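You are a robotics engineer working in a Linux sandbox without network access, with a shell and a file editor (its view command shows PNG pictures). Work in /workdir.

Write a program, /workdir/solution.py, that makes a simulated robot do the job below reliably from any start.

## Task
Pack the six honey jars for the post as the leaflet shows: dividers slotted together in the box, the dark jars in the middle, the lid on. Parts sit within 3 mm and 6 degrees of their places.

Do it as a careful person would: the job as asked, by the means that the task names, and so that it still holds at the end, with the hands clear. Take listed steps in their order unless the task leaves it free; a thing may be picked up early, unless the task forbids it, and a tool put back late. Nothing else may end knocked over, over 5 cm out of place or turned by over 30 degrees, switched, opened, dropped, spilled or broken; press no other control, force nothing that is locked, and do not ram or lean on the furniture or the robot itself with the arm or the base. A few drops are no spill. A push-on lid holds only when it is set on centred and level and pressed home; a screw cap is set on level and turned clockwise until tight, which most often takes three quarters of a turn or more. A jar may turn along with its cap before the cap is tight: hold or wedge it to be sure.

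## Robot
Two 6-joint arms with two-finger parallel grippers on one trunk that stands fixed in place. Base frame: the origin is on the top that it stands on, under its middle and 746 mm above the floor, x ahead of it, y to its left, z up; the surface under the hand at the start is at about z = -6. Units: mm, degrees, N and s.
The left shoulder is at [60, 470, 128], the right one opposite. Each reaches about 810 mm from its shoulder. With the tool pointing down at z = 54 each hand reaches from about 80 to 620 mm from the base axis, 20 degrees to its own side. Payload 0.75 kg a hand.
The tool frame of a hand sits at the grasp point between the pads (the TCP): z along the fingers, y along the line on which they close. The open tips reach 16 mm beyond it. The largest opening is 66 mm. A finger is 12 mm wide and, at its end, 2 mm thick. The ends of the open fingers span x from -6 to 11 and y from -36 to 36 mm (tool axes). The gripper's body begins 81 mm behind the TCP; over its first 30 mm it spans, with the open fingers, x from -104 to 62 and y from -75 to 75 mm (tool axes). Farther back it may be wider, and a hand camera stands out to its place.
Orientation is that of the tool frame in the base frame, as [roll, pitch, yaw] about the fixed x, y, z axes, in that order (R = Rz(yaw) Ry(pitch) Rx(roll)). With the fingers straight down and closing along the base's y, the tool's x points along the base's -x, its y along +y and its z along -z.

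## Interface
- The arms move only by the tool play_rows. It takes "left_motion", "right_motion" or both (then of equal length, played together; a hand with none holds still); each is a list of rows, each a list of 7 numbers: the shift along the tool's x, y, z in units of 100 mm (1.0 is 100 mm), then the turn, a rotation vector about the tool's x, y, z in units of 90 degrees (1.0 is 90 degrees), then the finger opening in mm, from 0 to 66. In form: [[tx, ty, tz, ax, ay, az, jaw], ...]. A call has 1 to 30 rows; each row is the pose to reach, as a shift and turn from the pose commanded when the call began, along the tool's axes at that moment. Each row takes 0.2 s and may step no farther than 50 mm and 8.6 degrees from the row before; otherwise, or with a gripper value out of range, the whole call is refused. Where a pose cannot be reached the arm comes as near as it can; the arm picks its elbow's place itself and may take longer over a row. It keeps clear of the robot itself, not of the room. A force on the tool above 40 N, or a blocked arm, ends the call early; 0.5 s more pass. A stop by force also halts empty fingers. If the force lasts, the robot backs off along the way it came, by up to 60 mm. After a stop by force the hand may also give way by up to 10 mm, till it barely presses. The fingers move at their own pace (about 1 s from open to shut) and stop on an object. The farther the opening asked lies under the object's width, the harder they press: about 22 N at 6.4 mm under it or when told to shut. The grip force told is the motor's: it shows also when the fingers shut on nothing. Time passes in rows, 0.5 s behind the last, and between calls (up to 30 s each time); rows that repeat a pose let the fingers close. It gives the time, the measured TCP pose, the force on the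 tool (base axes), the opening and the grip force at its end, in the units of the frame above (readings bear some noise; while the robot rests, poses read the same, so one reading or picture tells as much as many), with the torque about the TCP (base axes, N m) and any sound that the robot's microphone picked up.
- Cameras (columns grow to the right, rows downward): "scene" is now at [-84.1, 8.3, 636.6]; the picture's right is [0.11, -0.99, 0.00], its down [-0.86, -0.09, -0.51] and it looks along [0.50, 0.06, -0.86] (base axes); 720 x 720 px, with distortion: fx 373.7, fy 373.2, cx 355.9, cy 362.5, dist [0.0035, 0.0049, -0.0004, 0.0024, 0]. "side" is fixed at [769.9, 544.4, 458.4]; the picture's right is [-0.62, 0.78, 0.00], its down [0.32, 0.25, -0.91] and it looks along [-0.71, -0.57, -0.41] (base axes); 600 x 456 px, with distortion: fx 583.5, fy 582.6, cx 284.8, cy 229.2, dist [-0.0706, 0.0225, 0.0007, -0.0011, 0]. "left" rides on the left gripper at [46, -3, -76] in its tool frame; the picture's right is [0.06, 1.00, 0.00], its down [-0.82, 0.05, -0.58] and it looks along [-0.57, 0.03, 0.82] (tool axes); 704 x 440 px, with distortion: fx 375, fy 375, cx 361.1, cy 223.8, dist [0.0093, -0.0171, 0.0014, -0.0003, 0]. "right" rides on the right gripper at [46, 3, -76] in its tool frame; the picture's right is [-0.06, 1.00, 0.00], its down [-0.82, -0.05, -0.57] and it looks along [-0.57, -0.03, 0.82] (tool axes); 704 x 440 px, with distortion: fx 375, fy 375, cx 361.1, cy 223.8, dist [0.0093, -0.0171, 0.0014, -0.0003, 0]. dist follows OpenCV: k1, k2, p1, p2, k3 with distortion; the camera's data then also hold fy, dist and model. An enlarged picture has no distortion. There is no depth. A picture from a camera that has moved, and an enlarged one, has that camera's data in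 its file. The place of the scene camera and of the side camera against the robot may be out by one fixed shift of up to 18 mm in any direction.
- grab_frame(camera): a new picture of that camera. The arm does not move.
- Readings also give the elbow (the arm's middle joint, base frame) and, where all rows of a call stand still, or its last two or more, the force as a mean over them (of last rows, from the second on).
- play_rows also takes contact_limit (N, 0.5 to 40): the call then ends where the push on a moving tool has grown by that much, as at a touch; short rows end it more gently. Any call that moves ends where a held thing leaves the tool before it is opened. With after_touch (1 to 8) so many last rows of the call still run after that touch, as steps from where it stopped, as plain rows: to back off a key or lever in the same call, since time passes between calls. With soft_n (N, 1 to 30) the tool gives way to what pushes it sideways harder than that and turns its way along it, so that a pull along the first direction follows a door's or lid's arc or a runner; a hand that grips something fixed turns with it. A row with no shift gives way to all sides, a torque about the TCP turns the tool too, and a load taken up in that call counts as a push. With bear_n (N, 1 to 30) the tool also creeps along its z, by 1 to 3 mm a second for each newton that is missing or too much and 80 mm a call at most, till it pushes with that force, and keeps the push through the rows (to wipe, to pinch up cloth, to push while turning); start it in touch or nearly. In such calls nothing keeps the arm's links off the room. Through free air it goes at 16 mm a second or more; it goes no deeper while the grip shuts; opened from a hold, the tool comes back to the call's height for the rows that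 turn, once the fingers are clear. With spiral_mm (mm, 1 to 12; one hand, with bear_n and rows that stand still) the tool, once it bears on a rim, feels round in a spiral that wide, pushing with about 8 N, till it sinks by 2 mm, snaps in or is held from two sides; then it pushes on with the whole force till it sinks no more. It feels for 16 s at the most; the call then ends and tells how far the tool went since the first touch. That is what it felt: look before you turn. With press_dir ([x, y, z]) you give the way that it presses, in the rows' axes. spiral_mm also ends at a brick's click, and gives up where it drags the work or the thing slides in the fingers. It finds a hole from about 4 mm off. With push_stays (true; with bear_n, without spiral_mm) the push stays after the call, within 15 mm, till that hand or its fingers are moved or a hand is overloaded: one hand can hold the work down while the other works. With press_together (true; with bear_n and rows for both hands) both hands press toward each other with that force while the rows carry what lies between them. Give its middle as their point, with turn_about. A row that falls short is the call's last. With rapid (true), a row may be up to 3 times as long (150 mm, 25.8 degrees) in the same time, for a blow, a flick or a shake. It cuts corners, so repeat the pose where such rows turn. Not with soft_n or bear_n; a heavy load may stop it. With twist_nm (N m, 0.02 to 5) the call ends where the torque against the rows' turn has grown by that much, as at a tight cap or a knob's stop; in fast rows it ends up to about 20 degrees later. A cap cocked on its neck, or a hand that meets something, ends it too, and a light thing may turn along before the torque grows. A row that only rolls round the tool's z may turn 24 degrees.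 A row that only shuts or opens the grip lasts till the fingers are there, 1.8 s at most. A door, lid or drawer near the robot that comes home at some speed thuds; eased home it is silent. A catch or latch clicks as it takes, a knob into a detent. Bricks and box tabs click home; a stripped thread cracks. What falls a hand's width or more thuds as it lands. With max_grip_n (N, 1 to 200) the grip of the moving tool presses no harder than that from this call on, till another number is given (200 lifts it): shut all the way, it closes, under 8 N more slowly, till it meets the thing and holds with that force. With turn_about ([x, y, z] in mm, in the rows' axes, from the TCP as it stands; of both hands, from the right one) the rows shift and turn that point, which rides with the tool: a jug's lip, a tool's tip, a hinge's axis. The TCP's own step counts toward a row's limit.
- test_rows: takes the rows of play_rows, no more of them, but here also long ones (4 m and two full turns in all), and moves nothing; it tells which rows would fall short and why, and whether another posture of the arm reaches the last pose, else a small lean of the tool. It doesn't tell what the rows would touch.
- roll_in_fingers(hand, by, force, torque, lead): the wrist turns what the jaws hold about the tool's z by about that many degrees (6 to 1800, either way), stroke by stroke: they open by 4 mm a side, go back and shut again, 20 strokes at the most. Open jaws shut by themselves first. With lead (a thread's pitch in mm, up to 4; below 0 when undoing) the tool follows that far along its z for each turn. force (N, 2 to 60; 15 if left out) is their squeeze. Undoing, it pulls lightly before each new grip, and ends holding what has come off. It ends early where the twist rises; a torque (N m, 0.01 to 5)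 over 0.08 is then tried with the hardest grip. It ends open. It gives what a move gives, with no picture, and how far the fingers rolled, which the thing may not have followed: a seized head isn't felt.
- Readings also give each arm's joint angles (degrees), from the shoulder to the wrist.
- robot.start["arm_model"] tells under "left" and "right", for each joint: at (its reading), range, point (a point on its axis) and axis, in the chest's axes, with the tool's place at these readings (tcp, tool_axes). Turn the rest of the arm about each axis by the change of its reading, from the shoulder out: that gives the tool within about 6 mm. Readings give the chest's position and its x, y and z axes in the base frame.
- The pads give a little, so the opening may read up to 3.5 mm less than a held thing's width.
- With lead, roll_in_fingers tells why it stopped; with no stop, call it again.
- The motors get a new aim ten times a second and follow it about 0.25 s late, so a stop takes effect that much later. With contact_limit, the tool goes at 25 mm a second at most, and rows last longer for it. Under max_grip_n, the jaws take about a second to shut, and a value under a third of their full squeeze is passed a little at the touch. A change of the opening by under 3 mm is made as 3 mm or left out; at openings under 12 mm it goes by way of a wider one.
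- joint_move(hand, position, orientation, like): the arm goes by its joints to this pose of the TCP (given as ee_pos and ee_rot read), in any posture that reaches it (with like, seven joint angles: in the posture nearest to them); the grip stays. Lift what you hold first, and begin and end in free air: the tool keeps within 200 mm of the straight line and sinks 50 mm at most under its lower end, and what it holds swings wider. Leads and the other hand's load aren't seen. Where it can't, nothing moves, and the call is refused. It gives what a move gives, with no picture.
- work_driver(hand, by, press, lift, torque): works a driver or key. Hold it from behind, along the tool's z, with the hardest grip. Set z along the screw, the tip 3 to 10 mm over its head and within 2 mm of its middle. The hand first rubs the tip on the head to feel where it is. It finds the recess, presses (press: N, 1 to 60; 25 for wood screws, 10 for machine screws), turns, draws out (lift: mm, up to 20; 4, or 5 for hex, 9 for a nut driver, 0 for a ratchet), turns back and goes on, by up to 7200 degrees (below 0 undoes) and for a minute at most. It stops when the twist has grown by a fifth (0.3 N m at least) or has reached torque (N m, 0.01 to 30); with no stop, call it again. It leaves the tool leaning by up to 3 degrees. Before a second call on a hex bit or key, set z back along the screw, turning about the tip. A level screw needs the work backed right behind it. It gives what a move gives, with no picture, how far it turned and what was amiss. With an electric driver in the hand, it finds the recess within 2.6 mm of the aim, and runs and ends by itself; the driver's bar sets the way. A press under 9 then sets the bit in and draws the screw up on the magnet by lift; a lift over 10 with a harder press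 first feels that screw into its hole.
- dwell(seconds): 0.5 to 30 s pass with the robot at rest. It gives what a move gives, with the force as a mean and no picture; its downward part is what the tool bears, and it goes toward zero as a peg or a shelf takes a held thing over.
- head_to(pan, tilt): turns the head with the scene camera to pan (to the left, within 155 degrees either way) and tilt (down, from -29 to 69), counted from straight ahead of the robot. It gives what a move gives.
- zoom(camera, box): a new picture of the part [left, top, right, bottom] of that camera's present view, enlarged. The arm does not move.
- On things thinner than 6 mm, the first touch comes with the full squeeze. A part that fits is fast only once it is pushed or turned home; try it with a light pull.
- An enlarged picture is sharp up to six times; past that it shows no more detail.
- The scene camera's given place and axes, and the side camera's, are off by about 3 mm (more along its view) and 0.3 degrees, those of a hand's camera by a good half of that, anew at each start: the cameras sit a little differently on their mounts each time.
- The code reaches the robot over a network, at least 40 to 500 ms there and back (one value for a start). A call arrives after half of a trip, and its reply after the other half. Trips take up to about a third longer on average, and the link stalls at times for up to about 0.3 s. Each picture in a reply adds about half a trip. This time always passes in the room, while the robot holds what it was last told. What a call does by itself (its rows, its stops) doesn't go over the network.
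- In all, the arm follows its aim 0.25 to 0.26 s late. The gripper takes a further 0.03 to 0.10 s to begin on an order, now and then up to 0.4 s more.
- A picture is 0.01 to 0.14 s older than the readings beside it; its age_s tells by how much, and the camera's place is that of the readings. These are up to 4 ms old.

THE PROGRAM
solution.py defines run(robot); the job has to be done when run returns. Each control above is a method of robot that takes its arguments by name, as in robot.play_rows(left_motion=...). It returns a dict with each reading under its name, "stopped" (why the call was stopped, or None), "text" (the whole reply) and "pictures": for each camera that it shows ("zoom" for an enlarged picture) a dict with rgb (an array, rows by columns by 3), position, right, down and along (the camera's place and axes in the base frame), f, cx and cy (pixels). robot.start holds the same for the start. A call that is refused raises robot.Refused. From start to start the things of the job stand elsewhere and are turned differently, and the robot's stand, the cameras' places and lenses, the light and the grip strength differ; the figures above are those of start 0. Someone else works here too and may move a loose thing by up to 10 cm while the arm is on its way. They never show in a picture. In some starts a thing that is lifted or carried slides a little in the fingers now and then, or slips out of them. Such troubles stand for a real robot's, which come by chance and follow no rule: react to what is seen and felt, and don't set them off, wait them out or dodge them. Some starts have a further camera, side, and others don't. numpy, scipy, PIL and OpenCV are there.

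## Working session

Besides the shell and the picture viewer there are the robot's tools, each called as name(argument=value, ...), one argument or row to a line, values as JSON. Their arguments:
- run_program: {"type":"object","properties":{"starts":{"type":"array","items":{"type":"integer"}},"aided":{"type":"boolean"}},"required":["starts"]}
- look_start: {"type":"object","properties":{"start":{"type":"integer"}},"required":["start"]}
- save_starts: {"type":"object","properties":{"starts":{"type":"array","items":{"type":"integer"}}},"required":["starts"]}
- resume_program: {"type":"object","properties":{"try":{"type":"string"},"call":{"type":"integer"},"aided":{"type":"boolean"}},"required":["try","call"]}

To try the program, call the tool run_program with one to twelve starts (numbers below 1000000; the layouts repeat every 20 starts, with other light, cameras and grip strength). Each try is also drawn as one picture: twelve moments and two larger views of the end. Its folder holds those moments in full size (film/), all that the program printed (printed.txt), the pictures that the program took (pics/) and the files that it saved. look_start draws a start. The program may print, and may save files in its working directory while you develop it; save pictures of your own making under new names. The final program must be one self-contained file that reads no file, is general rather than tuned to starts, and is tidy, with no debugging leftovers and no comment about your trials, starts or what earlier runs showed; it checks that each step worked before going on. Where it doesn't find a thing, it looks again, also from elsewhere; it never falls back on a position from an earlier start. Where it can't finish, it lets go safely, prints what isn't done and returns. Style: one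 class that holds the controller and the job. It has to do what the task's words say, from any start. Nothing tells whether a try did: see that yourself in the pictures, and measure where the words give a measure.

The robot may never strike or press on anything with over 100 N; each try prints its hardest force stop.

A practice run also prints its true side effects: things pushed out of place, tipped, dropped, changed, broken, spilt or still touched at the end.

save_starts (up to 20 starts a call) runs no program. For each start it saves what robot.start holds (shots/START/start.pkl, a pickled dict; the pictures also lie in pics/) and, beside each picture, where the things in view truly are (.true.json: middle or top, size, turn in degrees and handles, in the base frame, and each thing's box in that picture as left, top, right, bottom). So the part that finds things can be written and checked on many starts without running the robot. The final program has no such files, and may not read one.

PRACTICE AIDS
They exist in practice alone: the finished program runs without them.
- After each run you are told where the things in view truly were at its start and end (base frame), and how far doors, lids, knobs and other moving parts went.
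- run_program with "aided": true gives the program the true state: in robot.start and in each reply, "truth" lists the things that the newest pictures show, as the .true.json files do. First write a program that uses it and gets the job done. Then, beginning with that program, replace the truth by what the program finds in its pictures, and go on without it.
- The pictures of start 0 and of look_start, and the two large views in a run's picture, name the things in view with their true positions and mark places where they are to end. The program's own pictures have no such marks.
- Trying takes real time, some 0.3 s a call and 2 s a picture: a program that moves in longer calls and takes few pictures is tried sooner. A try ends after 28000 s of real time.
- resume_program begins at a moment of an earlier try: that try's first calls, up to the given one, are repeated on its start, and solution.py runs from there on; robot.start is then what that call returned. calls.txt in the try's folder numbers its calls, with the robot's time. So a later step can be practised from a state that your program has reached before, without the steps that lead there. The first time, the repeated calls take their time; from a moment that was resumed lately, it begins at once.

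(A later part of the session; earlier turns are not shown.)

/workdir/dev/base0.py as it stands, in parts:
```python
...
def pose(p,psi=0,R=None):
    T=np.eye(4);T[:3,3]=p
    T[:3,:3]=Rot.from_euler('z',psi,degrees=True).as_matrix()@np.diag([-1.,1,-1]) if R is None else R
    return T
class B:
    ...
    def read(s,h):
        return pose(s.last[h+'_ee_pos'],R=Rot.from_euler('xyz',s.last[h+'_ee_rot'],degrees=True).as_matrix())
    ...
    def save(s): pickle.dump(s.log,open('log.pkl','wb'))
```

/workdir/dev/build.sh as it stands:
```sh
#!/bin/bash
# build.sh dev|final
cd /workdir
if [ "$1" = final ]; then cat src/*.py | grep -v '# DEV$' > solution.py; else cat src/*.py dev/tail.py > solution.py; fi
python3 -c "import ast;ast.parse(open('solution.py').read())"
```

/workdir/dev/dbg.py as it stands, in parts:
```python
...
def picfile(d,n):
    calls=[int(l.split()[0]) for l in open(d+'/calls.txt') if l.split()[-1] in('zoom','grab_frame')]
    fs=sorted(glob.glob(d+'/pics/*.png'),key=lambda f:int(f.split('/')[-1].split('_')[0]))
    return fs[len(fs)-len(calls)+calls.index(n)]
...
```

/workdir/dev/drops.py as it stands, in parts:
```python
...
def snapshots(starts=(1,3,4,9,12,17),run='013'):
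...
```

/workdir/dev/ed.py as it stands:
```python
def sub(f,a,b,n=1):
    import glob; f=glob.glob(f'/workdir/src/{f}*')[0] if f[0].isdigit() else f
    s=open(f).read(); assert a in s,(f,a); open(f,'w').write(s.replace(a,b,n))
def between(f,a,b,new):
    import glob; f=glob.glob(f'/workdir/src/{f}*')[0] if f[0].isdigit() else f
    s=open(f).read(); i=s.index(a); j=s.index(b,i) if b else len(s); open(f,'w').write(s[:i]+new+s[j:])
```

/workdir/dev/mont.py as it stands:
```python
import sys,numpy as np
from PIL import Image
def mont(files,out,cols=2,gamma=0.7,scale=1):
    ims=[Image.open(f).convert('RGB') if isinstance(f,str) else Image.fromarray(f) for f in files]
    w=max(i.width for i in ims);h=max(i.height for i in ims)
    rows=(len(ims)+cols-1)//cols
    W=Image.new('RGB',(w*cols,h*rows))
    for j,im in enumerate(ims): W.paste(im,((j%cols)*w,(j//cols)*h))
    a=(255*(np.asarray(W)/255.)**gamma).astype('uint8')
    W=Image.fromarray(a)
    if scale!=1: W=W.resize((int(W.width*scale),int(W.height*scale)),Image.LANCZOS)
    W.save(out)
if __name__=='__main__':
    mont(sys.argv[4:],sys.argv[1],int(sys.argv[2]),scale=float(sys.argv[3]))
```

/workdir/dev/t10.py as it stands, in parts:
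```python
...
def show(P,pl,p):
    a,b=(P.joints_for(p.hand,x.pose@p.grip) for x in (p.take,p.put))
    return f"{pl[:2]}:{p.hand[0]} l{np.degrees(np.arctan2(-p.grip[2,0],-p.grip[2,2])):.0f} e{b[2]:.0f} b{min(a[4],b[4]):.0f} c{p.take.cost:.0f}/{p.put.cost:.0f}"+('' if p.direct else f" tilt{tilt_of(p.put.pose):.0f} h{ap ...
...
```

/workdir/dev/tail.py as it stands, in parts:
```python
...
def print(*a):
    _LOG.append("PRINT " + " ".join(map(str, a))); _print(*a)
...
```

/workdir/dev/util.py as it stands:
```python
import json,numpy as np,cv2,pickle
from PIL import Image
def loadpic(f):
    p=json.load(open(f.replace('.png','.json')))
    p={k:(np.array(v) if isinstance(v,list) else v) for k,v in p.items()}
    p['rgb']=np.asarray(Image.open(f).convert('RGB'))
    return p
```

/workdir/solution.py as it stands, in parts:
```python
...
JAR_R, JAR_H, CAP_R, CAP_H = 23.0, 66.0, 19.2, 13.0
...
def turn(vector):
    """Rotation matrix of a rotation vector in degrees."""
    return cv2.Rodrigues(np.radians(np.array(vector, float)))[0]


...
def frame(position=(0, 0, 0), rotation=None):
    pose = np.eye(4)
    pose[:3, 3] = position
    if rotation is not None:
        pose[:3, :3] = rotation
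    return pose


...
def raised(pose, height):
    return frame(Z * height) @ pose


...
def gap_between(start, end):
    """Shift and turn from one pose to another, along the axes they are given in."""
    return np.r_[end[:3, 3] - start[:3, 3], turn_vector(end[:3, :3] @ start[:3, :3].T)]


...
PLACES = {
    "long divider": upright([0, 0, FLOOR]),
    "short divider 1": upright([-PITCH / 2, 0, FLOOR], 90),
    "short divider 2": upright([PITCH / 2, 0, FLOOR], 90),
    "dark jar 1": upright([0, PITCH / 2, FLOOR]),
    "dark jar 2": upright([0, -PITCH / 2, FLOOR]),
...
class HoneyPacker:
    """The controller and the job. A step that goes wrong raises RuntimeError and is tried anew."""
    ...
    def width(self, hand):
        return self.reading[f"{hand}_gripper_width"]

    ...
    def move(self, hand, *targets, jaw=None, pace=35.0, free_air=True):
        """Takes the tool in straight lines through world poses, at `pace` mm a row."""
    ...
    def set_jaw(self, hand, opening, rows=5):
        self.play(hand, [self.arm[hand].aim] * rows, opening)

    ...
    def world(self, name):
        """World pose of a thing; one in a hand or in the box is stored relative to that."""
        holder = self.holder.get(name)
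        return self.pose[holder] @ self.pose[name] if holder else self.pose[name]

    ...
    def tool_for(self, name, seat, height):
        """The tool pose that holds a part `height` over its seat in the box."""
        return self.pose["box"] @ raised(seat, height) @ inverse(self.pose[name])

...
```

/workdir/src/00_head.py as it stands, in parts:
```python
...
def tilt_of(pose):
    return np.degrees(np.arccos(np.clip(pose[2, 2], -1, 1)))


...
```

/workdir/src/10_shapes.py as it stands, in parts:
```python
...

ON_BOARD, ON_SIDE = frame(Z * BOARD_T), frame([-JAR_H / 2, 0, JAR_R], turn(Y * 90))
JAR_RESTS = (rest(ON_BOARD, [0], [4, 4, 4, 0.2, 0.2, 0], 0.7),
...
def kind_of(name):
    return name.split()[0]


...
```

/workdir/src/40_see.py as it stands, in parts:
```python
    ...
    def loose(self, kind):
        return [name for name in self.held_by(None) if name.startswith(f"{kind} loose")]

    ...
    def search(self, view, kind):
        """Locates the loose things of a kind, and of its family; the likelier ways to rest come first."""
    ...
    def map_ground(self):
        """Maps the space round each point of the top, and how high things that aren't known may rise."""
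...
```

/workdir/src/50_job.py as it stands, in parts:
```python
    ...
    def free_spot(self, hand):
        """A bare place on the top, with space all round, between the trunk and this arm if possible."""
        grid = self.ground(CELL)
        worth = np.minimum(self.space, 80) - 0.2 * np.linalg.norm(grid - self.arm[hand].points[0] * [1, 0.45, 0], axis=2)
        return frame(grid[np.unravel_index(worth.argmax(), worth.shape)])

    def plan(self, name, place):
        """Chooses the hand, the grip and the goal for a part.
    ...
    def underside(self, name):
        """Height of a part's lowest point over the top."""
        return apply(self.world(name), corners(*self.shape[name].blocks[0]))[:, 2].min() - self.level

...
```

```bash
cd /workdir; cat > dev/t22.py <<'EOF'
exec(open('/workdir/dev/t10.py').read().split("if __name__=='__main__':\n  for")[0])
for s,k,place,P,T in snapshots([int(a) for a in sys.argv[1:]]):
    if 'divider' in place: continue
    P.search(P.overview,'lid');P.search(P.overview,'light');P.map_ground()
    for n in P.loose(kind_of(place)):
        if tilt_of(P.pose[n])>4:
            t=time.time()
            try: r=show(P,place,P.plan(n,place))
            except RuntimeError as e: r=e
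            print(s,k,P.pose[n][:3,3].round(),P.pose[n][:3,2].round(1),r,f'{time.time()-t:.0f}s',flush=True)
EOF
export OMP_NUM_THREADS=1 OPENBLAS_NUM_THREADS=1; python3 dev/t22.py 1 3 4 > /tmp/a.txt & python3 dev/t22.py 9 12 17 > /tmp/b.txt; wait; cat /tmp/a.txt /tmp/b.txt | tr -s ' ' | tr -d . | awk '!s[$1 $3 $4 $5]++'
```

```text
1 7 [288 28 39] [02 02 1 ] li:l l10 e69 b55 c3/2 0s
3 4 [177 -24 32] [ 09 03 -0 ] li:l l-90 e131 b47 c7/1 tilt90 h30 o66 lean15 [-88 210 23] [ 73 26 92 2 47 -88] [115 0 131 -0 49 -65] 3s
3 7 [243 135 26] [02 01 1 ] li:l l-0 e78 b66 c2/0 0s
4 3 [186 -74 10] [-02 07 07] da:r l30 e85 b47 c4/6 1s
4 7 [218 -23 22] [-02 -1 01] li:r l-55 e107 b30 c15/10 tilt0 h60 o58 lean34 [ 50 -210 0] [ 58 11 124 51 30 -59] [109 24 107 -21 100 -20] 1s
9 3 [ 146 -142 29] [-01 1 -0 ] da:r l90 e135 b48 c0/6 tilt90 h30 o66 lean0 [ -33 -210 23] [ 77 13 112 -0 56 -18] [103 -3 135 0 48 103] 4s
9 4 [ 213 -109 32] [ 07 07 -0 ] da:l l-55 e99 b64 c11/10 tilt0 h60 o58 lean36 [-30 220 0] [ 58 42 69 39 64 -91] [114 29 99 -5 107 -5] 2s
9 5 [125 -27 29] [-01 1 0 ] li:l l-90 e137 b48 c16/4 tilt90 h60 o47 lean15 [-63 220 23] [ 76 26 93 16 65 -14] [105 -5 137 -0 48 -75] 3s
9 6 [262 10 29] [-04 09 -0 ] li:l l-90 e136 b48 c3/3 tilt90 h60 o58 lean15 [-63 215 23] [ 59 26 92 16 65 -17] [104 -4 136 -0 48 -76] 3s
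9 8 [213 97 39] [01 02 1 ] li:l l-0 e83 b62 c2/0 0s
12 5 [303 -73 19] [ 03 -09 0 ] li:r l-90 e136 b48 c1/6 tilt90 h60 o58 lean3 [ 7 -210 23] [ 54 24 96 -3 61 -54] [ 89 -4 136 -0 48 -91] 2s
12 6 [386 -37 19] [ 04 -09 -0 ] li:r l-90 e136 b48 c2/6 tilt90 h60 o58 lean2 [ 7 -210 23] [ 47 39 70 2 72 -67] [ 89 -4 136 -0 48 -91] 2s
12 6 [317 -59 23] [ 05 -09 -0 ] li:r l-90 e136 b48 c2/6 tilt90 h60 o58 lean2 [ 7 -210 23] [ 51 27 91 2 62 -68] [ 89 -4 136 -0 48 -91] 2s
17 3 [ 244 -133 32] [-06 -08 -0 ] da:r l-55 e101 b25 c46/10 tilt0 h60 o58 lean38 [ 50 -210 0] [ 77 -5 147 -73 25 81] [ 85 28 101 9 106 8] 1s
17 4 [ 243 -133 33] [-06 -08 -0 ] da:r l-55 e101 b25 c44/10 tilt0 h60 o58 lean38 [ 50 -210 0] [ 77 -5 147 -73 25 81] [ 85 28 101 9 106 8] 1s
17 4 [287 -72 29] [ 09 05 -0 ] da:l l-55 e107 b70 c16/10 tilt0 h60 o58 lean39 [ 30 220 0] [ 49 48 61 42 70 -120] [ 82 24 107 18 101 17] 1s
```

```bash
cd /workdir; python3 - <<'EOF'
exec(open('/workdir/dev/ed.py').read())
sub('10','frame([-JAR_H / 2, 0, JAR_R], turn(Y * 90))','frame([JAR_H / 2, 0, JAR_R], turn(Y * -90))')
sub('50','np.minimum(self.space, 80) - 0.2 * np.linalg.norm(grid - self.arm[hand].points[0] * [1, 0.45, 0], axis=2)','np.minimum(self.space, 65) - 0.2 * np.linalg.norm(grid - self.arm[hand].points[0] * [1, 0.42, 0], axis=2)')
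sub('/workdir/dev/t22.py',"try: r=show(P,place,P.plan(n,place))","""try:
                p=P.plan(n,place)
                if tilt_of(p.put.pose)<10: continue
                old=P.pose[n];P.pose[n]=p.put.pose;r=show(P,place,P.plan(n,place));P.pose[n]=old""")
EOF
cat > dev/tail_drop.py <<'EOF'

_carry = HoneyPacker.carry
def _dropcarry(self, hand, name, seat, height):
    if not hasattr(self, '_rng'):
        self._rng = np.random.default_rng(int(abs(self.robot.start['left_ee_pos'][0]) * 1000 + self.robot.start['pictures']['scene']['f'] * 100))
        self._todo = set(self._rng.choice(list(PLACES)[3:], 3, replace=False))
    if name not in self._todo or tilt_of(self.world(name)) > 10:
        return _carry(self, hand, name, seat, height)
    self._todo.discard(name)
    start, end = raised(self.pose[hand], max(20, 88 - self.underside(name))), self.tool_for(name, seat, height)
    self.move(hand, raised(self.pose[hand], 20), pace=8, free_air=False)
    t = self._rng.uniform(-0.15, 0.9)
    if t < 0: self.move(hand, raised(start, t * 200))
    else:
        g = gap_between(start, end) * t
        self.move(hand, start, frame(start[:3, 3] + g[:3] * [1, 1, 0], turn(g[3:]) @ start[:3, :3]))
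    self.set_jaw(hand, self.width(hand) + 8); self.set_jaw(hand, 0)
    raise RuntimeError(f"TEST {name} {t:.1f}")
HoneyPacker.carry = _dropcarry
EOF
sed -i 's|else cat src/\*.py dev/tail.py > solution.py; fi|elif [ "$1" = dev ]; then cat src/*.py dev/tail.py > solution.py; else cat src/*.py dev/tail.py dev/tail_$1.py > solution.py; fi|' dev/build.sh
export OMP_NUM_THREADS=1 OPENBLAS_NUM_THREADS=1; python3 dev/t22.py 3 12 > /tmp/a.txt & python3 dev/t22.py 9 > /tmp/b.txt; wait; cat /tmp/a.txt /tmp/b.txt | tr -s ' ' | tr -d . | awk '!s[$1 $3 $4 $5]++'; dev/build.sh dev
```

```text
3 4 [176 -24 33] [ 09 03 -0 ] li:r l55 e133 b72 c6/21 tilt0 h60 o58 lean35 [ -10 -190 0] [128 16 118 -29 72 -37] [138 9 133 -55 73 142] 5s
12 5 [302 -73 19] [ 03 -09 0 ] li:r l-55 e97 b66 c17/10 tilt0 h60 o58 lean35 [ 55 -195 0] [119 10 127 -34 66 139] [ 85 30 97 9 108 8] 4s
12 6 [382 -36 25] [ 04 -09 -0 ] li:r l-55 e97 b66 c17/10 tilt0 h60 o58 lean35 [ 55 -195 0] [119 10 127 -34 66 139] [ 85 30 97 9 108 8] 3s
12 6 [317 -59 23] [ 05 -09 -0 ] li:r l-55 e97 b66 c17/10 tilt0 h60 o58 lean35 [ 55 -195 0] [119 10 127 -34 66 139] [ 85 30 97 9 108 8] 3s
9 3 [ 146 -142 29] [-01 1 -0 ] da:r l-55 e106 b69 c17/10 tilt0 h60 o58 lean35 [ 15 -195 0] [125 13 123 -30 69 142] [118 25 106 -26 99 -24] 5s
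9 5 [126 -27 28] [-01 1 0 ] li:l l-55 e100 b71 c18/10 tilt0 h60 o58 lean35 [-15 220 0] [131 12 123 -27 71 146] [112 28 100 -7 106 -7] 4s
9 6 [262 10 29] [-04 09 -0 ] li:l l-55 e99 b71 c18/10 tilt0 h60 o58 lean35 [-15 215 0] [131 13 122 -27 71 146] [112 29 99 -7 107 -7] 4s
```

run_program(
  starts=[6,26,28,27],
  aided=true,
)

```text
start 6: the program ran to its end; ended at 690 s after 475 calls; force stops 0; side effects: none; picture: runs/014_start6/film.png
truly, at the start (base frame, mm): honey gift box middle [171.0, 37.0, 11.0], turned -85.0 degrees; long card divider middle [221.0, 248.0, 17.0], turned -93.0 degrees; short card divider middle [121.0, 252.0, 17.0], turned -93.0 degrees; short card divider middle [171.0, 250.0, 17.0], turned -93.0 degrees; green box lid middle [309.0, 243.0, 38.0], turned -93.0 degrees; light honey jar middle [250.0, -152.0, 32.0], turned 84.0 degrees; light honey jar middle [160.0, -225.0, 32.0], turned 84.0 degrees; light honey jar middle [331.0, -160.0, 32.0], turned 84.0 degrees; light honey jar middle [241.0, -233.0, 32.0], turned 84.0 degrees; dark honey jar middle [180.0, -130.0, 32.0], turned -78.0 degrees; dark honey jar middle [309.0, -338.0, 14.0], turned -5.0 degrees; honey pack leaflet middle [500.0, 1.0, 124.0], turned -91.0 degrees; jar board middle [245.0, -193.0, -5.0], turned -96.0 degrees; divider board middle [226.0, 247.0, 1.0], turned -93.0 degrees; small orange t-shirt middle [472.0, -395.0, 26.0], its own corners (two of the hem, then the upper outer ends) [[480.0, -352.0, -7.0], [499.0, -402.0, -7.0], [481.0, -511.0, -8.0], [415.0, -355.0, -8.0]], the middle of its top edge [472.0, -425.0, 47.0], 18% lying open
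truly, at the end (base frame, mm): honey gift box middle [171.0, 39.0, 11.0], turned -85.0 degrees; long card divider middle [171.0, 39.0, 13.0], turned -85.0 degrees; short card divider middle [168.0, 65.0, 13.0], turned 6.0 degrees; short card divider middle [173.0, 14.0, 13.0], turned 6.0 degrees; green box lid middle [172.0, 39.0, 54.0], turned -85.0 degrees; light honey jar middle [150.0, -15.0, 28.0], turned 105.0 degrees; light honey jar middle [203.0, -11.0, 28.0], turned 75.0 degrees; light honey jar middle [142.0, 88.0, 28.0], turned 120.0 degrees; light honey jar middle [193.0, 92.0, 28.0], turned 87.0 degrees; dark honey jar middle [146.0, 36.0, 28.0], turned -73.0 degrees; dark honey jar middle [196.0, 42.0, 28.0], turned -106.0 degrees; divider board middle [226.0, 247.0, 1.0], turned -93.0 degrees; small orange t-shirt middle [472.0, -395.0, 26.0], its own corners (two of the hem, then the upper outer ends) [[480.0, -352.0, -7.0], [499.0, -402.0, -7.0], [481.0, -511.0, -8.0], [415.0, -355.0, -8.0]], the middle of its top edge [472.0, -425.0, 47.0], 18% lying open; jar board middle [246.0, -192.0, -5.0], turned -96.0 degrees
The jars are packed and the lid is on.
real 903 cpu 139

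start 26: the program ran to its end; ended at 653 s after 417 calls; force stops 0; side effects: none; picture: runs/014_start26/film.png
truly, at the start (base frame, mm): honey gift box middle [171.0, 37.0, 15.0], turned -85.0 degrees; long card divider middle [221.0, 248.0, 21.0], turned -93.0 degrees; short card divider middle [121.0, 252.0, 21.0], turned -93.0 degrees; short card divider middle [171.0, 250.0, 21.0], turned -93.0 degrees; green box lid middle [309.0, 243.0, 41.0], turned -93.0 degrees; light honey jar middle [250.0, -152.0, 36.0], turned 84.0 degrees; light honey jar middle [160.0, -225.0, 36.0], turned 84.0 degrees; light honey jar middle [331.0, -160.0, 36.0], turned 84.0 degrees; light honey jar middle [241.0, -233.0, 36.0], turned 84.0 degrees; dark honey jar middle [180.0, -130.0, 36.0], turned -78.0 degrees; dark honey jar middle [309.0, -338.0, 17.0], turned -5.0 degrees; honey pack leaflet middle [500.0, 1.0, 127.0], turned -91.0 degrees; jar board middle [245.0, -193.0, -1.0], turned -96.0 degrees; divider board middle [226.0, 247.0, 5.0], turned -93.0 degrees; small orange t-shirt middle [472.0, -395.0, 29.0], its own corners (two of the hem, then the upper outer ends) [[480.0, -352.0, -4.0], [499.0, -402.0, -4.0], [481.0, -511.0, -4.0], [415.0, -355.0, -4.0]], the middle of its top edge [472.0, -425.0, 51.0], 18% lying open
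truly, at the end (base frame, mm): honey gift box middle [172.0, 39.0, 15.0], turned -85.0 degrees; long card divider middle [172.0, 39.0, 17.0], turned -85.0 degrees; short card divider middle [169.0, 65.0, 17.0], turned 5.0 degrees; short card divider middle [174.0, 13.0, 17.0], turned 5.0 degrees; green box lid middle [172.0, 38.0, 57.0], turned -85.0 degrees; light honey jar middle [151.0, -15.0, 32.0], turned 104.0 degrees; light honey jar middle [202.0, -10.0, 32.0], turned 73.0 degrees; light honey jar middle [193.0, 92.0, 32.0], turned -167.0 degrees; light honey jar middle [143.0, 88.0, 32.0], turned 119.0 degrees; dark honey jar middle [146.0, 36.0, 32.0], turned -73.0 degrees; dark honey jar middle [197.0, 41.0, 32.0], turned -23.0 degrees; divider board middle [226.0, 247.0, 5.0], turned -93.0 degrees; jar board middle [245.0, -192.0, -1.0], turned -96.0 degrees; small orange t-shirt middle [472.0, -395.0, 29.0], its own corners (two of the hem, then the upper outer ends) [[480.0, -352.0, -4.0], [499.0, -402.0, -4.0], [481.0, -511.0, -4.0], [415.0, -355.0, -4.0]], the middle of its top edge [472.0, -425.0, 51.0], 18% lying open
The jars are packed and the lid is on.
real 810 cpu 99

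start 28: the program ran to its end; ended at 566 s after 460 calls; force stops 0; side effects: none; picture: runs/014_start28/film.png
truly, at the start (base frame, mm): honey gift box middle [282.0, 45.0, 12.0], turned 92.0 degrees; long card divider middle [341.0, 276.0, 18.0], turned -91.0 degrees; short card divider middle [241.0, 278.0, 18.0], turned -91.0 degrees; short card divider middle [291.0, 277.0, 18.0], turned -91.0 degrees; green box lid middle [429.0, 274.0, 38.0], turned -91.0 degrees; light honey jar middle [357.0, -137.0, 33.0], turned 84.0 degrees; light honey jar middle [266.0, -210.0, 33.0], turned 84.0 degrees; light honey jar middle [438.0, -146.0, 33.0], turned 84.0 degrees; light honey jar middle [348.0, -219.0, 33.0], turned 84.0 degrees; dark honey jar middle [275.0, -128.0, 33.0], turned 84.0 degrees; dark honey jar middle [409.0, -251.0, 33.0], turned 84.0 degrees; jar board middle [352.0, -178.0, -4.0], turned -96.0 degrees; divider board middle [346.0, 276.0, 2.0], turned -91.0 degrees; honey pack leaflet middle [608.0, 26.0, 124.0], turned -89.0 degrees; small orange t-shirt middle [583.0, -400.0, 26.0], its own corners (two of the hem, then the upper outer ends) [[576.0, -444.0, -7.0], [556.0, -394.0, -7.0], [573.0, -284.0, -7.0], [641.0, -439.0, -7.0]], the middle of its top edge [583.0, -370.0, 48.0], 18% lying open
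truly, at the end (base frame, mm): honey gift box middle [282.0, 46.0, 12.0], turned 92.0 degrees; long card divider middle [282.0, 46.0, 14.0], turned -88.0 degrees; short card divider middle [281.0, 72.0, 14.0], turned 2.0 degrees; short card divider middle [282.0, 20.0, 14.0], turned 2.0 degrees; green box lid middle [282.0, 45.0, 54.0], turned -88.0 degrees; light honey jar middle [254.0, 96.0, 29.0], turned 70.0 degrees; light honey jar middle [310.0, -5.0, 29.0], turned 71.0 degrees; light honey jar middle [259.0, -6.0, 29.0], turned 101.0 degrees; light honey jar middle [306.0, 97.0, 29.0], turned 101.0 degrees; dark honey jar middle [256.0, 44.0, 29.0], turned 106.0 degrees; dark honey jar middle [308.0, 48.0, 29.0], turned 103.0 degrees; divider board middle [344.0, 277.0, 2.0], turned -92.0 degrees; jar board middle [352.0, -178.0, -4.0], turned -96.0 degrees; small orange t-shirt middle [583.0, -400.0, 26.0], its own corners (two of the hem, then the upper outer ends) [[576.0, -444.0, -7.0], [556.0, -394.0, -7.0], [573.0, -284.0, -7.0], [641.0, -439.0, -7.0]], the middle of its top edge [583.0, -370.0, 48.0], 18% lying open
The jars are packed and the lid is on.
real 779 cpu 144

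start 27: the program ran to its end; ended at 547 s after 423 calls; force stops 0; side effects: none; picture: runs/014_start27/film.png
truly, at the start (base frame, mm): honey gift box middle [298.0, -58.0, 19.0], turned 88.0 degrees; long card divider middle [297.0, 207.0, 25.0], turned -83.0 degrees; short card divider middle [197.0, 195.0, 25.0], turned -83.0 degrees; short card divider middle [247.0, 201.0, 25.0], turned -83.0 degrees; green box lid middle [384.0, 218.0, 45.0], turned -83.0 degrees; light honey jar middle [319.0, -218.0, 40.0], turned 92.0 degrees; light honey jar middle [239.0, -303.0, 40.0], turned 92.0 degrees; light honey jar middle [401.0, -215.0, 40.0], turned 92.0 degrees; light honey jar middle [321.0, -300.0, 40.0], turned 92.0 degrees; dark honey jar middle [237.0, -221.0, 40.0], turned 92.0 degrees; dark honey jar middle [413.0, -324.0, 40.0], turned -19.0 degrees; divider board middle [302.0, 208.0, 9.0], turned -83.0 degrees; honey pack leaflet middle [571.0, -29.0, 131.0], turned -90.0 degrees; jar board middle [320.0, -259.0, 3.0], turned -88.0 degrees; small orange t-shirt middle [538.0, -449.0, 31.0], its own corners (two of the hem, then the upper outer ends) [[617.0, -446.0, 0.0], [545.0, -453.0, 0.0], [490.0, -351.0, 0.0], [592.0, -527.0, 0.0]], the middle of its top edge [454.0, -426.0, 4.0], 20% lying open
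truly, at the end (base frame, mm): honey gift box middle [299.0, -55.0, 19.0], turned 88.0 degrees; long card divider middle [298.0, -55.0, 21.0], turned 89.0 degrees; short card divider middle [298.0, -29.0, 21.0], turned -1.0 degrees; short card divider middle [298.0, -81.0, 21.0], turned 178.0 degrees; green box lid middle [299.0, -56.0, 61.0], turned -92.0 degrees; light honey jar middle [275.0, -4.0, 36.0], turned 122.0 degrees; light honey jar middle [326.0, -4.0, 36.0], turned 90.0 degrees; light honey jar middle [323.0, -108.0, 36.0], turned 89.0 degrees; light honey jar middle [271.0, -106.0, 36.0], turned 120.0 degrees; dark honey jar middle [323.0, -55.0, 36.0], turned 74.0 degrees; dark honey jar middle [273.0, -54.0, 36.0], turned 7.0 degrees; jar board middle [320.0, -259.0, 3.0], turned -88.0 degrees; divider board middle [302.0, 208.0, 9.0], turned -83.0 degrees; small orange t-shirt middle [538.0, -449.0, 31.0], its own corners (two of the hem, then the upper outer ends) [[617.0, -446.0, 0.0], [545.0, -453.0, 0.0], [490.0, -351.0, 0.0], [592.0, -527.0, 0.0]], the middle of its top edge [454.0, -426.0, 4.0], 20% lying open
The jars are packed and the lid is on.
real 675 cpu 49
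```

```bash
cd /workdir; cat src/*.py > dev/old/v13.py; grep -n "=====" runs/014_start6/log.txt | tr '\n' ' '; echo; awk '/===== dark jar 2/{c++} c==1' runs/014_start6/log.txt | grep -v -E "candidate|mean force" | cut -c1-190 | head -60
```

```text
270:[16 8] ===== long divider 478:[57 73] ===== short divider 1 702:[105 144] ===== short divider 2 899:[143 202] ===== dark jar 1 1199:[194 272] ===== dark jar 2 1604:[230 344] ===== dark jar 2 2067:[293 445] ===== light jar 1 2152:[333 498] ===== light jar 2 2227:[368 545] ===== light jar 3 2313:[406 596] ===== light jar 4 2397:[442 646] ===== lid on top 
[194 272] ===== dark jar 2
[195 290] joints [ 1. 1. 1. -1. -1. 1.] [-0.12 0.08 -0.25 0.17 0.17 -0.32] [ 0.02 -0.01 -0.06 0.01 0.04 0.02] 124.31
[196 290] fit#728 l:dalo0=0.26/18 dark loose 0[ 1. -3.8 0.7 -5. -2.2 0.1]
[196 290] fit#729 l:dalo0=0.18/13 dark loose 0[-2.2 -1.2 -3.9 -3.6 5.7 0.1]
[196 290] fit#730 l:dalo0=0.23/16 dark loose 0[-1.9 -3.8 -1.4 -4.6 2.9 0.1]
[196 290] fit#731 l:dalo0=0.19/13 dark loose 0[ 2.3 -0.2 -12.1 -0.2 5.8 -0. ]
[196 290] fit#732 l:dalo0=0.25/15 dark loose 0[ 6.5 -8.1 3.1 -9.7 -16.9 0.1]
[196 290] fit#733 l:dalo0=0.20/15 dark loose 0[ 2.1 0.1 -6.8 -0.9 3.1 0.1]
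[196 290] fit#734 l:dalo0=0.18/13 dark loose 0[-1.1 2.3 -3.2 2.9 2.9 -0. ]
[196 290] fit#735 l:dalo0=0.28/17 dark loose 0[ -1.3 -8.3 13.6 -11.6 -16.9 0. ]
[196 290] fit#736 l:dalo0=0.28/17 dark loose 0[ 4. -5.7 4.6 -5.9 -14.4 0.1]
[196 290] fit#737 l:dalo0=0.21/11 dark loose 0[-4.4 4.6 6.4 8.3 -2.5 -0.2]
[196 290] fit#738 l:dalo0=0.37/19 dark loose 0[ 6.4 -1.2 -3.2 -5.7 -6.3 0.1]
[196 290] fit#739 l:dalo0=0.36/19 dark loose 0[ 5.2 1. -3. -1.6 -4.6 -0.1]
[196 290] fit#740 l:dalo0=0.30/20 dark loose 0[-2.1 7.4 5. 9.2 -5. 0. ]
[196 290] fit#741 l:dalo0=0.28/17 dark loose 0[-1.9 -2. 2.6 -6.7 -0.4 -0.1]
[196 290] fit#742 l:dalo0=0.25/17 dark loose 0[ 2.4 -0.4 2.5 -3.3 -6.2 0. ]
[196 290] fit#743 l:dalo0=0.25/14 dark loose 0[ 0.6 4.2 -1.4 3.7 2.5 0. ]
[196 290] fit#744 l:dalo0=0.20/11 dark loose 0[-1.6 -1.4 1.7 -5. 0.3 -0.1]
[196 290] fit#745 l:dalo0=0.33/16 dark loose 0[ 0.9 2.3 -1.3 -1.1 0.3 0. ]
[196 290] fit#746 l:dalo0=0.12/7 dark loose 0[ 10.1 -2. -10.2 3.1 0.9 0.1]
[196 290] fit#747 l:dalo0=0.24/11 dark loose 0[ 7.3 -0.6 0.3 1.4 -12.8 0.2]
[196 290] fit#748 l:dalo0=0.14/8 dark loose 0[ 0.6 -2.7 -2.5 -2.5 2.5 0. ]
[196 290] fit#749 l:dalo0=0.11/6 dark loose 0[ 8.2 -1. -4.3 0.8 -6.8 0. ]
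[196 290] fit#750 l:dalo0=0.14/8 dark loose 0[ 5.5 -4.7 -3.4 -4.2 -4.6 0. ]
[196 290] fit#751 l:dalo0=0.11/6 dark loose 0[ 3.1 -1.5 -3.6 -3.3 0.4 -0.1]
[196 290] fit#752 l:dalo0=0.13/8 dark loose 0[ 11.7 -5.3 -11.3 -4.1 0.2 -0. ]
[196 290] fit#753 l:dalo0=0.14/8 dark loose 0[ 5.3 -2.8 -2.7 -0.8 -5.6 -0.1]
[196 290] fit#754 l:dalo0=0.15/9 dark loose 0[-0.3 -0.6 -2.1 -0.5 3.6 -0.1]
[198 290] fit#755 s:dalo0=0.01/1 dark loose 0[ 0.5 -0.4 0.3 -0. -0. 0. ]
[198 290] fit#756 s:dalo0=0.00/0 dark loose 0[ 0. 0. -0. 0. -0. 0.]
[198 290] fit#757 s:dalo0=0.00/0 dark loose 0[-1. -0.5 -0.5 0. 0. 0. ]
[199 290] fit#758 s:dalo0=0.07/7 dark loose 0[-2.4 2.5 0.2 -0. 0. 0. ]
[200 290] fit#759 s:dalo0=0.19/18 dark loose 0[ 2.2 2.3 3.3 -0. 0. -0. ]
[201 290] fit#760 s:dalo0=0.17/16 dark loose 0[ 0.8 3.7 -2.5 0. -0. -0. ]
[202 290] fit#761 s:dalo0=0.19/16 dark loose 0[-3.6 -3.5 -2.2 -0. -0. -0. ]
[202 290] fit#762 s:dalo0=0.06/6 dark loose 0[-1.2 7.9 3.6 -0. -0. 0. ]
[202 290] fit#763 s:dalo0=0.04/4 dark loose 0[ 0.3 -2.8 -0.9 0. -0. 0. ]
[202 290] fit#764 s:dalo0=0.01/1 dark loose 0[ 1.4 -1. -0.7 -1.4 -1.4 0.1]
[202 290] fit#765 s:dalo0=0.05/5 dark loose 0[ -7.2 -7.5 5.9 -10.2 7. 0.4]
[202 290] fit#766 s:dalo0=0.07/7 dark loose 0[-5.3 -3.4 4.6 -2.9 3.8 0. ]
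[202 290] fit#767 s:dalo0=0.04/3 dark loose 0[-5.1 -0.1 12. 0.5 -7.4 -0.3]
[202 290] fit#768 s:dalo0=0.00/0 dark loose 0[ 1.3 -1.7 -4.1 -1.9 0.7 0. ]
[202 290] fit#769 s:dalo0=0.06/6 dark loose 0[ 4.1 4.8 -8.4 5.5 -0.9 0. ]
[202 290] fit#770 s:dalo0=0.09/8 dark loose 0[ 3. 5.5 8.6 8.5 -14.8 -0.1]
[202 290] fit#771 s:dalo0=0.05/5 dark loose 0[ 0.2 0.4 5.5 -0.5 -2.6 -0. ]
[202 290] fit#772 s:dalo0=0.06/6 dark loose 0[-1.8 -1.8 0.3 0.1 3.5 0.1]
[202 290] fit#773 s:dalo0=0.00/0 dark loose 0[ 0.1 0.1 -0.3 -0. 0. 0. ]
[202 290] fit#774 s:dalo0=0.07/6 dark loose 0[-1.1 -3.4 -0.5 -6. 1.4 0.1]
[202 290] fit#775 s:dalo0=0.04/4 dark loose 0[ 0.8 0.1 1.2 -0.1 -1.8 0. ]
[202 290] fit#776 s:dalo0=0.00/0 dark loose 0[-0.2 -0.3 -0.8 0. -0. 0. ]
[202 290] fit#777 s:dalo0=0.06/6 dark loose 0[-1.6 -2. 0.8 -0.8 2.5 -0. ]
[202 290] fit#778 s:dalo0=0.06/6 dark loose 0[ 1.2 -0.3 -2.5 -4.4 1.4 -0. ]
[202 290] fit#779 s:dalo0=0.00/0 dark loose 0[-0. 0. -0. -0. -0. -0.]
[202 290] fit#780 s:dalo0=0.06/6 dark loose 0[-0.7 4.6 -1.9 3.6 2.6 -0. ]
[202 290] fit#781 s:dalo0=0.05/5 dark loose 0[ 1.3 -3. -3.5 -2.4 1.6 -0. ]
[202 290] fit#782 s:dalo0=0.00/0 dark loose 0[ 0.1 1.8 -1.2 1.9 0.4 -0.1]
[202 290] fit#783 s:dalo0=0.00/0 dark loose 0[ 0. 0. -0. -0. 0. 0.]
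[202 290] fit#784 s:dalo0=0.04/4 dark loose 0[-1. 0.2 -2.8 -0.4 2.1 -0. ]
[202 290] fit#785 s:dalo0=0.00/0 dark loose 0[-1.2 0.3 1.9 1.1 0.5 -0. ]
```

```bash
cd /workdir; for s in 6 26 28 27; do echo $s; awk '/fit#/{n++} /=====/{printf "%s%s%s:%d ", substr($4,1,2),substr($5,1,1),$6,n; n=0} END{print ""}' runs/014_start$s/log.txt; done; grep "truth ('divider board" runs/014_start28/log.txt;  grep -n "=====" runs/014_start28/log.txt | tr '\n' ' '
```

```text
6
lod:189 shd1:115 shd2:112 daj1:114 daj2:198 daj2:306 lij1:332 lij2:19 lij3:22 lij4:25 liotop:26 
26
lod:109 shd1:113 shd2:116 daj1:190 daj2:108 daj2:14 lij1:19 lij2:20 lij3:21 lij4:24 liotop:26 
28
lod:188 shd1:184 shd2:183 daj1:181 daj2:197 lij1:833 lij2:19 lij3:21 lij4:22 liotop:25 
27
lod:17 shd1:24 shd2:22 daj1:20 daj2:18 lij1:18 lij2:20 lij3:21 lij4:23 liotop:26 
[2] truth ('divider board', 346.0, 276.0, 2.0, -91.0, 0)
[69] truth ('divider board', 345.0, 276.0, 2.0, -91.0, 0)
[112] truth ('divider board', 344.0, 276.0, 2.0, -92.0, 0)
[431] truth ('divider board', 344.0, 277.0, 2.0, -92.0, 0)
269:[16 7] ===== long divider 548:[59 63] ===== short divider 1 827:[101 119] ===== short divider 2 1091:[140 172] ===== dark jar 1 1379:[187 230] ===== dark jar 2 2416:[267 350] ===== light jar 1 2490:[302 390] ===== light jar 2 2574:[342 433] ===== light jar 3 2666:[384 480] ===== light jar 4 2752:[421 523] ===== lid on top 
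```

```bash
cd /workdir; cat > dev/lg.sh <<'EOF'
#!/bin/bash
# lg.sh run from to [extra exclude regex] [width]
grep -v -E "candidate|mean force|\] grip|fit#[0-9]+ [slr]:[a-z0-9]+=0\.[0-4][0-9]/[0-9]+ [a-z]+ loose|${4:-XXXX}" /workdir/runs/$1/log.txt | awk -F'[][ ]' -v a=$2 -v b=$3 '($2>=a && $2<=b) || /^PRINT/' | cut -c1-${5:-200}
EOF
for s in 6 26 28; do echo $s; awk '/=====/{exit} 1' runs/014_start$s/log.txt | grep -E "candidate dark|dalo.=0.[5-9]" | head -14 | sed 's/candidate dark//' | cut -c1-60 | tr '\n' ' '; echo; done; dev/lg.sh 014_start28 187 240 "joints|settle|truth" 130
```

```text
6
[9 8]  [ 192. -124. -3.87] 0 0.68 [9 8]  [208. 328. -3.87] 0 0.25 [9 8]  [268. -8. -3.87] 0 0.23 [9 8]  [260. 92. -3.87] 0 0.21 [9 8]  [264. 36. -3.87] 0 0.21 [9 8]  [160. 332. -3.87] 0 0.20 [9 8]  [ 320. -344. -3.87] 0 0.19 [9 8]  [520. 164. -3.87] 0 0.18 [9 8]  [252. 336. -3.87] 0 0.16 [9 8]  [548. 204. -3.87] 0 0.14 [10 8] fit#13 s:dalo0=0.96/88 dark loose 0[-2.2 -2. 1.4 -0.  [14 8]  [ 192. -124. -3.87] 0 0.68 [14 8]  [208. 328. -3.87] 0 0.25 [14 8]  [268. -8. -3.87] 0 0.23 
26
[9 8]  [ 184. -144. -4.52] 0 0.75 [9 8]  [212. 312. -4.52] 0 0.26 [9 8]  [252. 92. -4.52] 0 0.24 [9 8]  [256. 48. -4.52] 0 0.23 [9 8]  [260. -12. -4.52] 0 0.22 [9 8]  [148. 316. -4.52] 0 0.17 [9 8]  [ 312. -364. -4.52] 0 0.17 [9 8]  [512. 144. -4.52] 0 0.13 [9 8]  [248. 320. -4.52] 0 0.13 [9 8]  [540. 180. -4.52] 0 0.12 [10 8] fit#13 s:dalo0=0.96/88 dark loose 0[-2.1 1.4 1.7 -0.  [13 8]  [ 184. -144. -4.52] 0 0.75 [13 8]  [212. 312. -4.52] 0 0.26 [13 8]  [252. 92. -4.52] 0 0.24 
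28
[9 7]  [ 268. -120. -6.72] 0 0.83 [9 7]  [356. 48. -6.72] 0 0.29 [9 7]  [356. 88. -6.72] 0 0.26 [9 7]  [260. 360. -6.72] 0 0.25 [9 7]  [360. -4. -6.72] 0 0.24 [9 7]  [ 424. -220. -6.72] 0 0.21 [9 7]  [320. 360. -6.72] 0 0.19 [9 7]  [356. 124. -6.72] 0 0.18 [9 7]  [212. 360. -6.72] 0 0.17 [9 7]  [612. 192. -6.72] 0 0.16 [10 7] fit#12 s:dalo0=0.97/91 dark loose 0[-3.2 -0.6 0.7 -0. [13 7]  [ 268. -120. -6.72] 0 0.83 [13 7]  [356. 48. -6.72] 0 0.29 [13 7]  [356. 88. -6.72] 0 0.26 
[187 230] ===== dark jar 2
[189 244] fit#962 l:dalo0=0.53/42 dark loose 0[ 3.2 14.5 3.5 8.4 -11.5 -0.2]
[201 264] fit#1241 l:dalo0=0.54/36 dark loose 0[-8.4 -8.2 0.2 -8.2 5.6 -0. ]
[201 264] fit#1242 l:dalo0=0.57/38 dark loose 0[-16.6 -19.1 -10.6 2. 5.5 0. ]
[201 264] fit#1243 l:dalo0=0.52/35 dark loose 0[-0.4 -1.5 -0.2 0.7 -4. 0. ]
[201 264] fit#1244 l:dalo0=0.57/29 dark loose 0[5.5 9.1 1.9 3.2 7.1 0. ]
[201 264] fit#1245 l:dalo0=0.50/28 dark loose 0[-2.5 -6. -4.3 8.7 -2. -0. ]
[201 264] fit#1249 l:dalo0=0.52/31 dark loose 0[ 3.1 -3.8 -2.1 -2. -5.1 -0. ]
[213 285] fit#1496 l:dalo0=0.68/30 dark loose 0[ 8.6 8.8 7.7 2.2 -2.9 0. ]
[213 285] fit#1497 l:dalo0=0.63/27 dark loose 0[ 8.7 12.9 7.9 -8.2 8.2 0. ]
[213 285] fit#1498 l:dalo0=0.64/30 dark loose 0[ 8.7 8.2 7.7 -6.2 -0.6 0. ]
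[213 285] fit#1499 l:dalo0=0.66/29 dark loose 0[ 6.2 4.6 6.5 5.2 -8.5 -0. ]
[213 285] fit#1501 l:dalo0=0.62/28 dark loose 0[13.8 15.8 8.7 1.1 -2.9 0. ]
[213 285] fit#1502 l:dalo0=0.59/17 dark loose 0[21.1 18.2 8.1 0.5 -9.4 -0.1]
[213 285] fit#1503 l:dalo0=0.65/28 dark loose 0[11. 8.1 7.4 3.4 -8. 0.1]
[213 285] fit#1504 l:dalo0=0.63/29 dark loose 0[ 5.5 5. 7.1 1.6 -0.8 -0. ]
[213 285] fit#1533 l:dalo0=0.78/7 dark loose 0[-17.6 -3.9 -12.6 3. 9.7 -0.1]
[213 285] fit#1534 l:dalo0=0.55/16 dark loose 0[-17. -0.8 -9.9 3.9 14.3 0.8]
[213 285] fit#1535 l:dalo0=0.59/19 dark loose 0[-17.5 -2.5 -11.9 2.7 13. -0.3]
[213 285] fit#1537 l:dalo0=0.67/10 dark loose 0[-23.8 -3.4 -18.7 6.1 12.7 -0.2]
[213 285] fit#1540 l:dalo0=0.50/21 dark loose 0[ 3.6 -2.1 1.9 -7.4 -4.8 0. ]
[225 306] fit#1748 r:dalo0=0.93/85 dark loose 0[ 3.5 -2.1 -1. 0. 0. -0. ]
[227 308] plan dark jar 2 5.24 1.71 3.53 right True 58.40 10.00 [ 0.09 0. 68.14] [ 32.89 11.06 109.06 -2.37 49.27 4.8 ] [65.95 41.
[229 312] fit#1749 r:lilo0=0.90/57 r:lilo1=0.84/21 r:lilo3=0.94/33 r:dalo0=0.89/76 right[ 1. -2.4 1.9 0.3 -0.1 -0.1] dark loose 0[
[231 313] fit#1750 r:lilo0=0.85/33 r:lilo1=0.86/25 r:lilo3=0.91/29 r:dalo0=0.89/75 right[ 0. -0.4 0.1 0. 0. -0. ] dark loose 0[-0.
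[238 324] fit#1751 r:bo=0.89/31 r:shdi2=0.95/18 r:shdi1=1.00/5 r:lodi=0.92/23 r:daja2=0.96/66 s:bo=0.96/156 s:shdi2=0.93/54 s:shdi
PRINT The jars are packed and the lid is on.
```

```bash
cd /workdir; cat > dev/t23.py <<'EOF'
exec(open('/workdir/dev/dbg.py').read().split("if __name__")[0])
ims=[]
for run,box in (('014_start6',(400,330,540,440)),('014_start26',(400,330,540,440)),('014_start28',(380,270,520,380))):
    d='/workdir/runs/'+run
    n=[int(l.split()[0]) for l in open(d+'/calls.txt') if l.split()[-1]=='grab_frame'][0]
    im=Image.open(picfile(d,n)).convert('RGB');ims.append(np.asarray(im.crop((330,230,600,480)).resize((540,500),Image.BICUBIC)))
Image.fromarray(np.clip(np.hstack(ims)*1.3,0,255).astype(np.uint8)).save('/workdir/pics/m1.png')
EOF
python3 dev/t23.py
```

```text
(no output)
```

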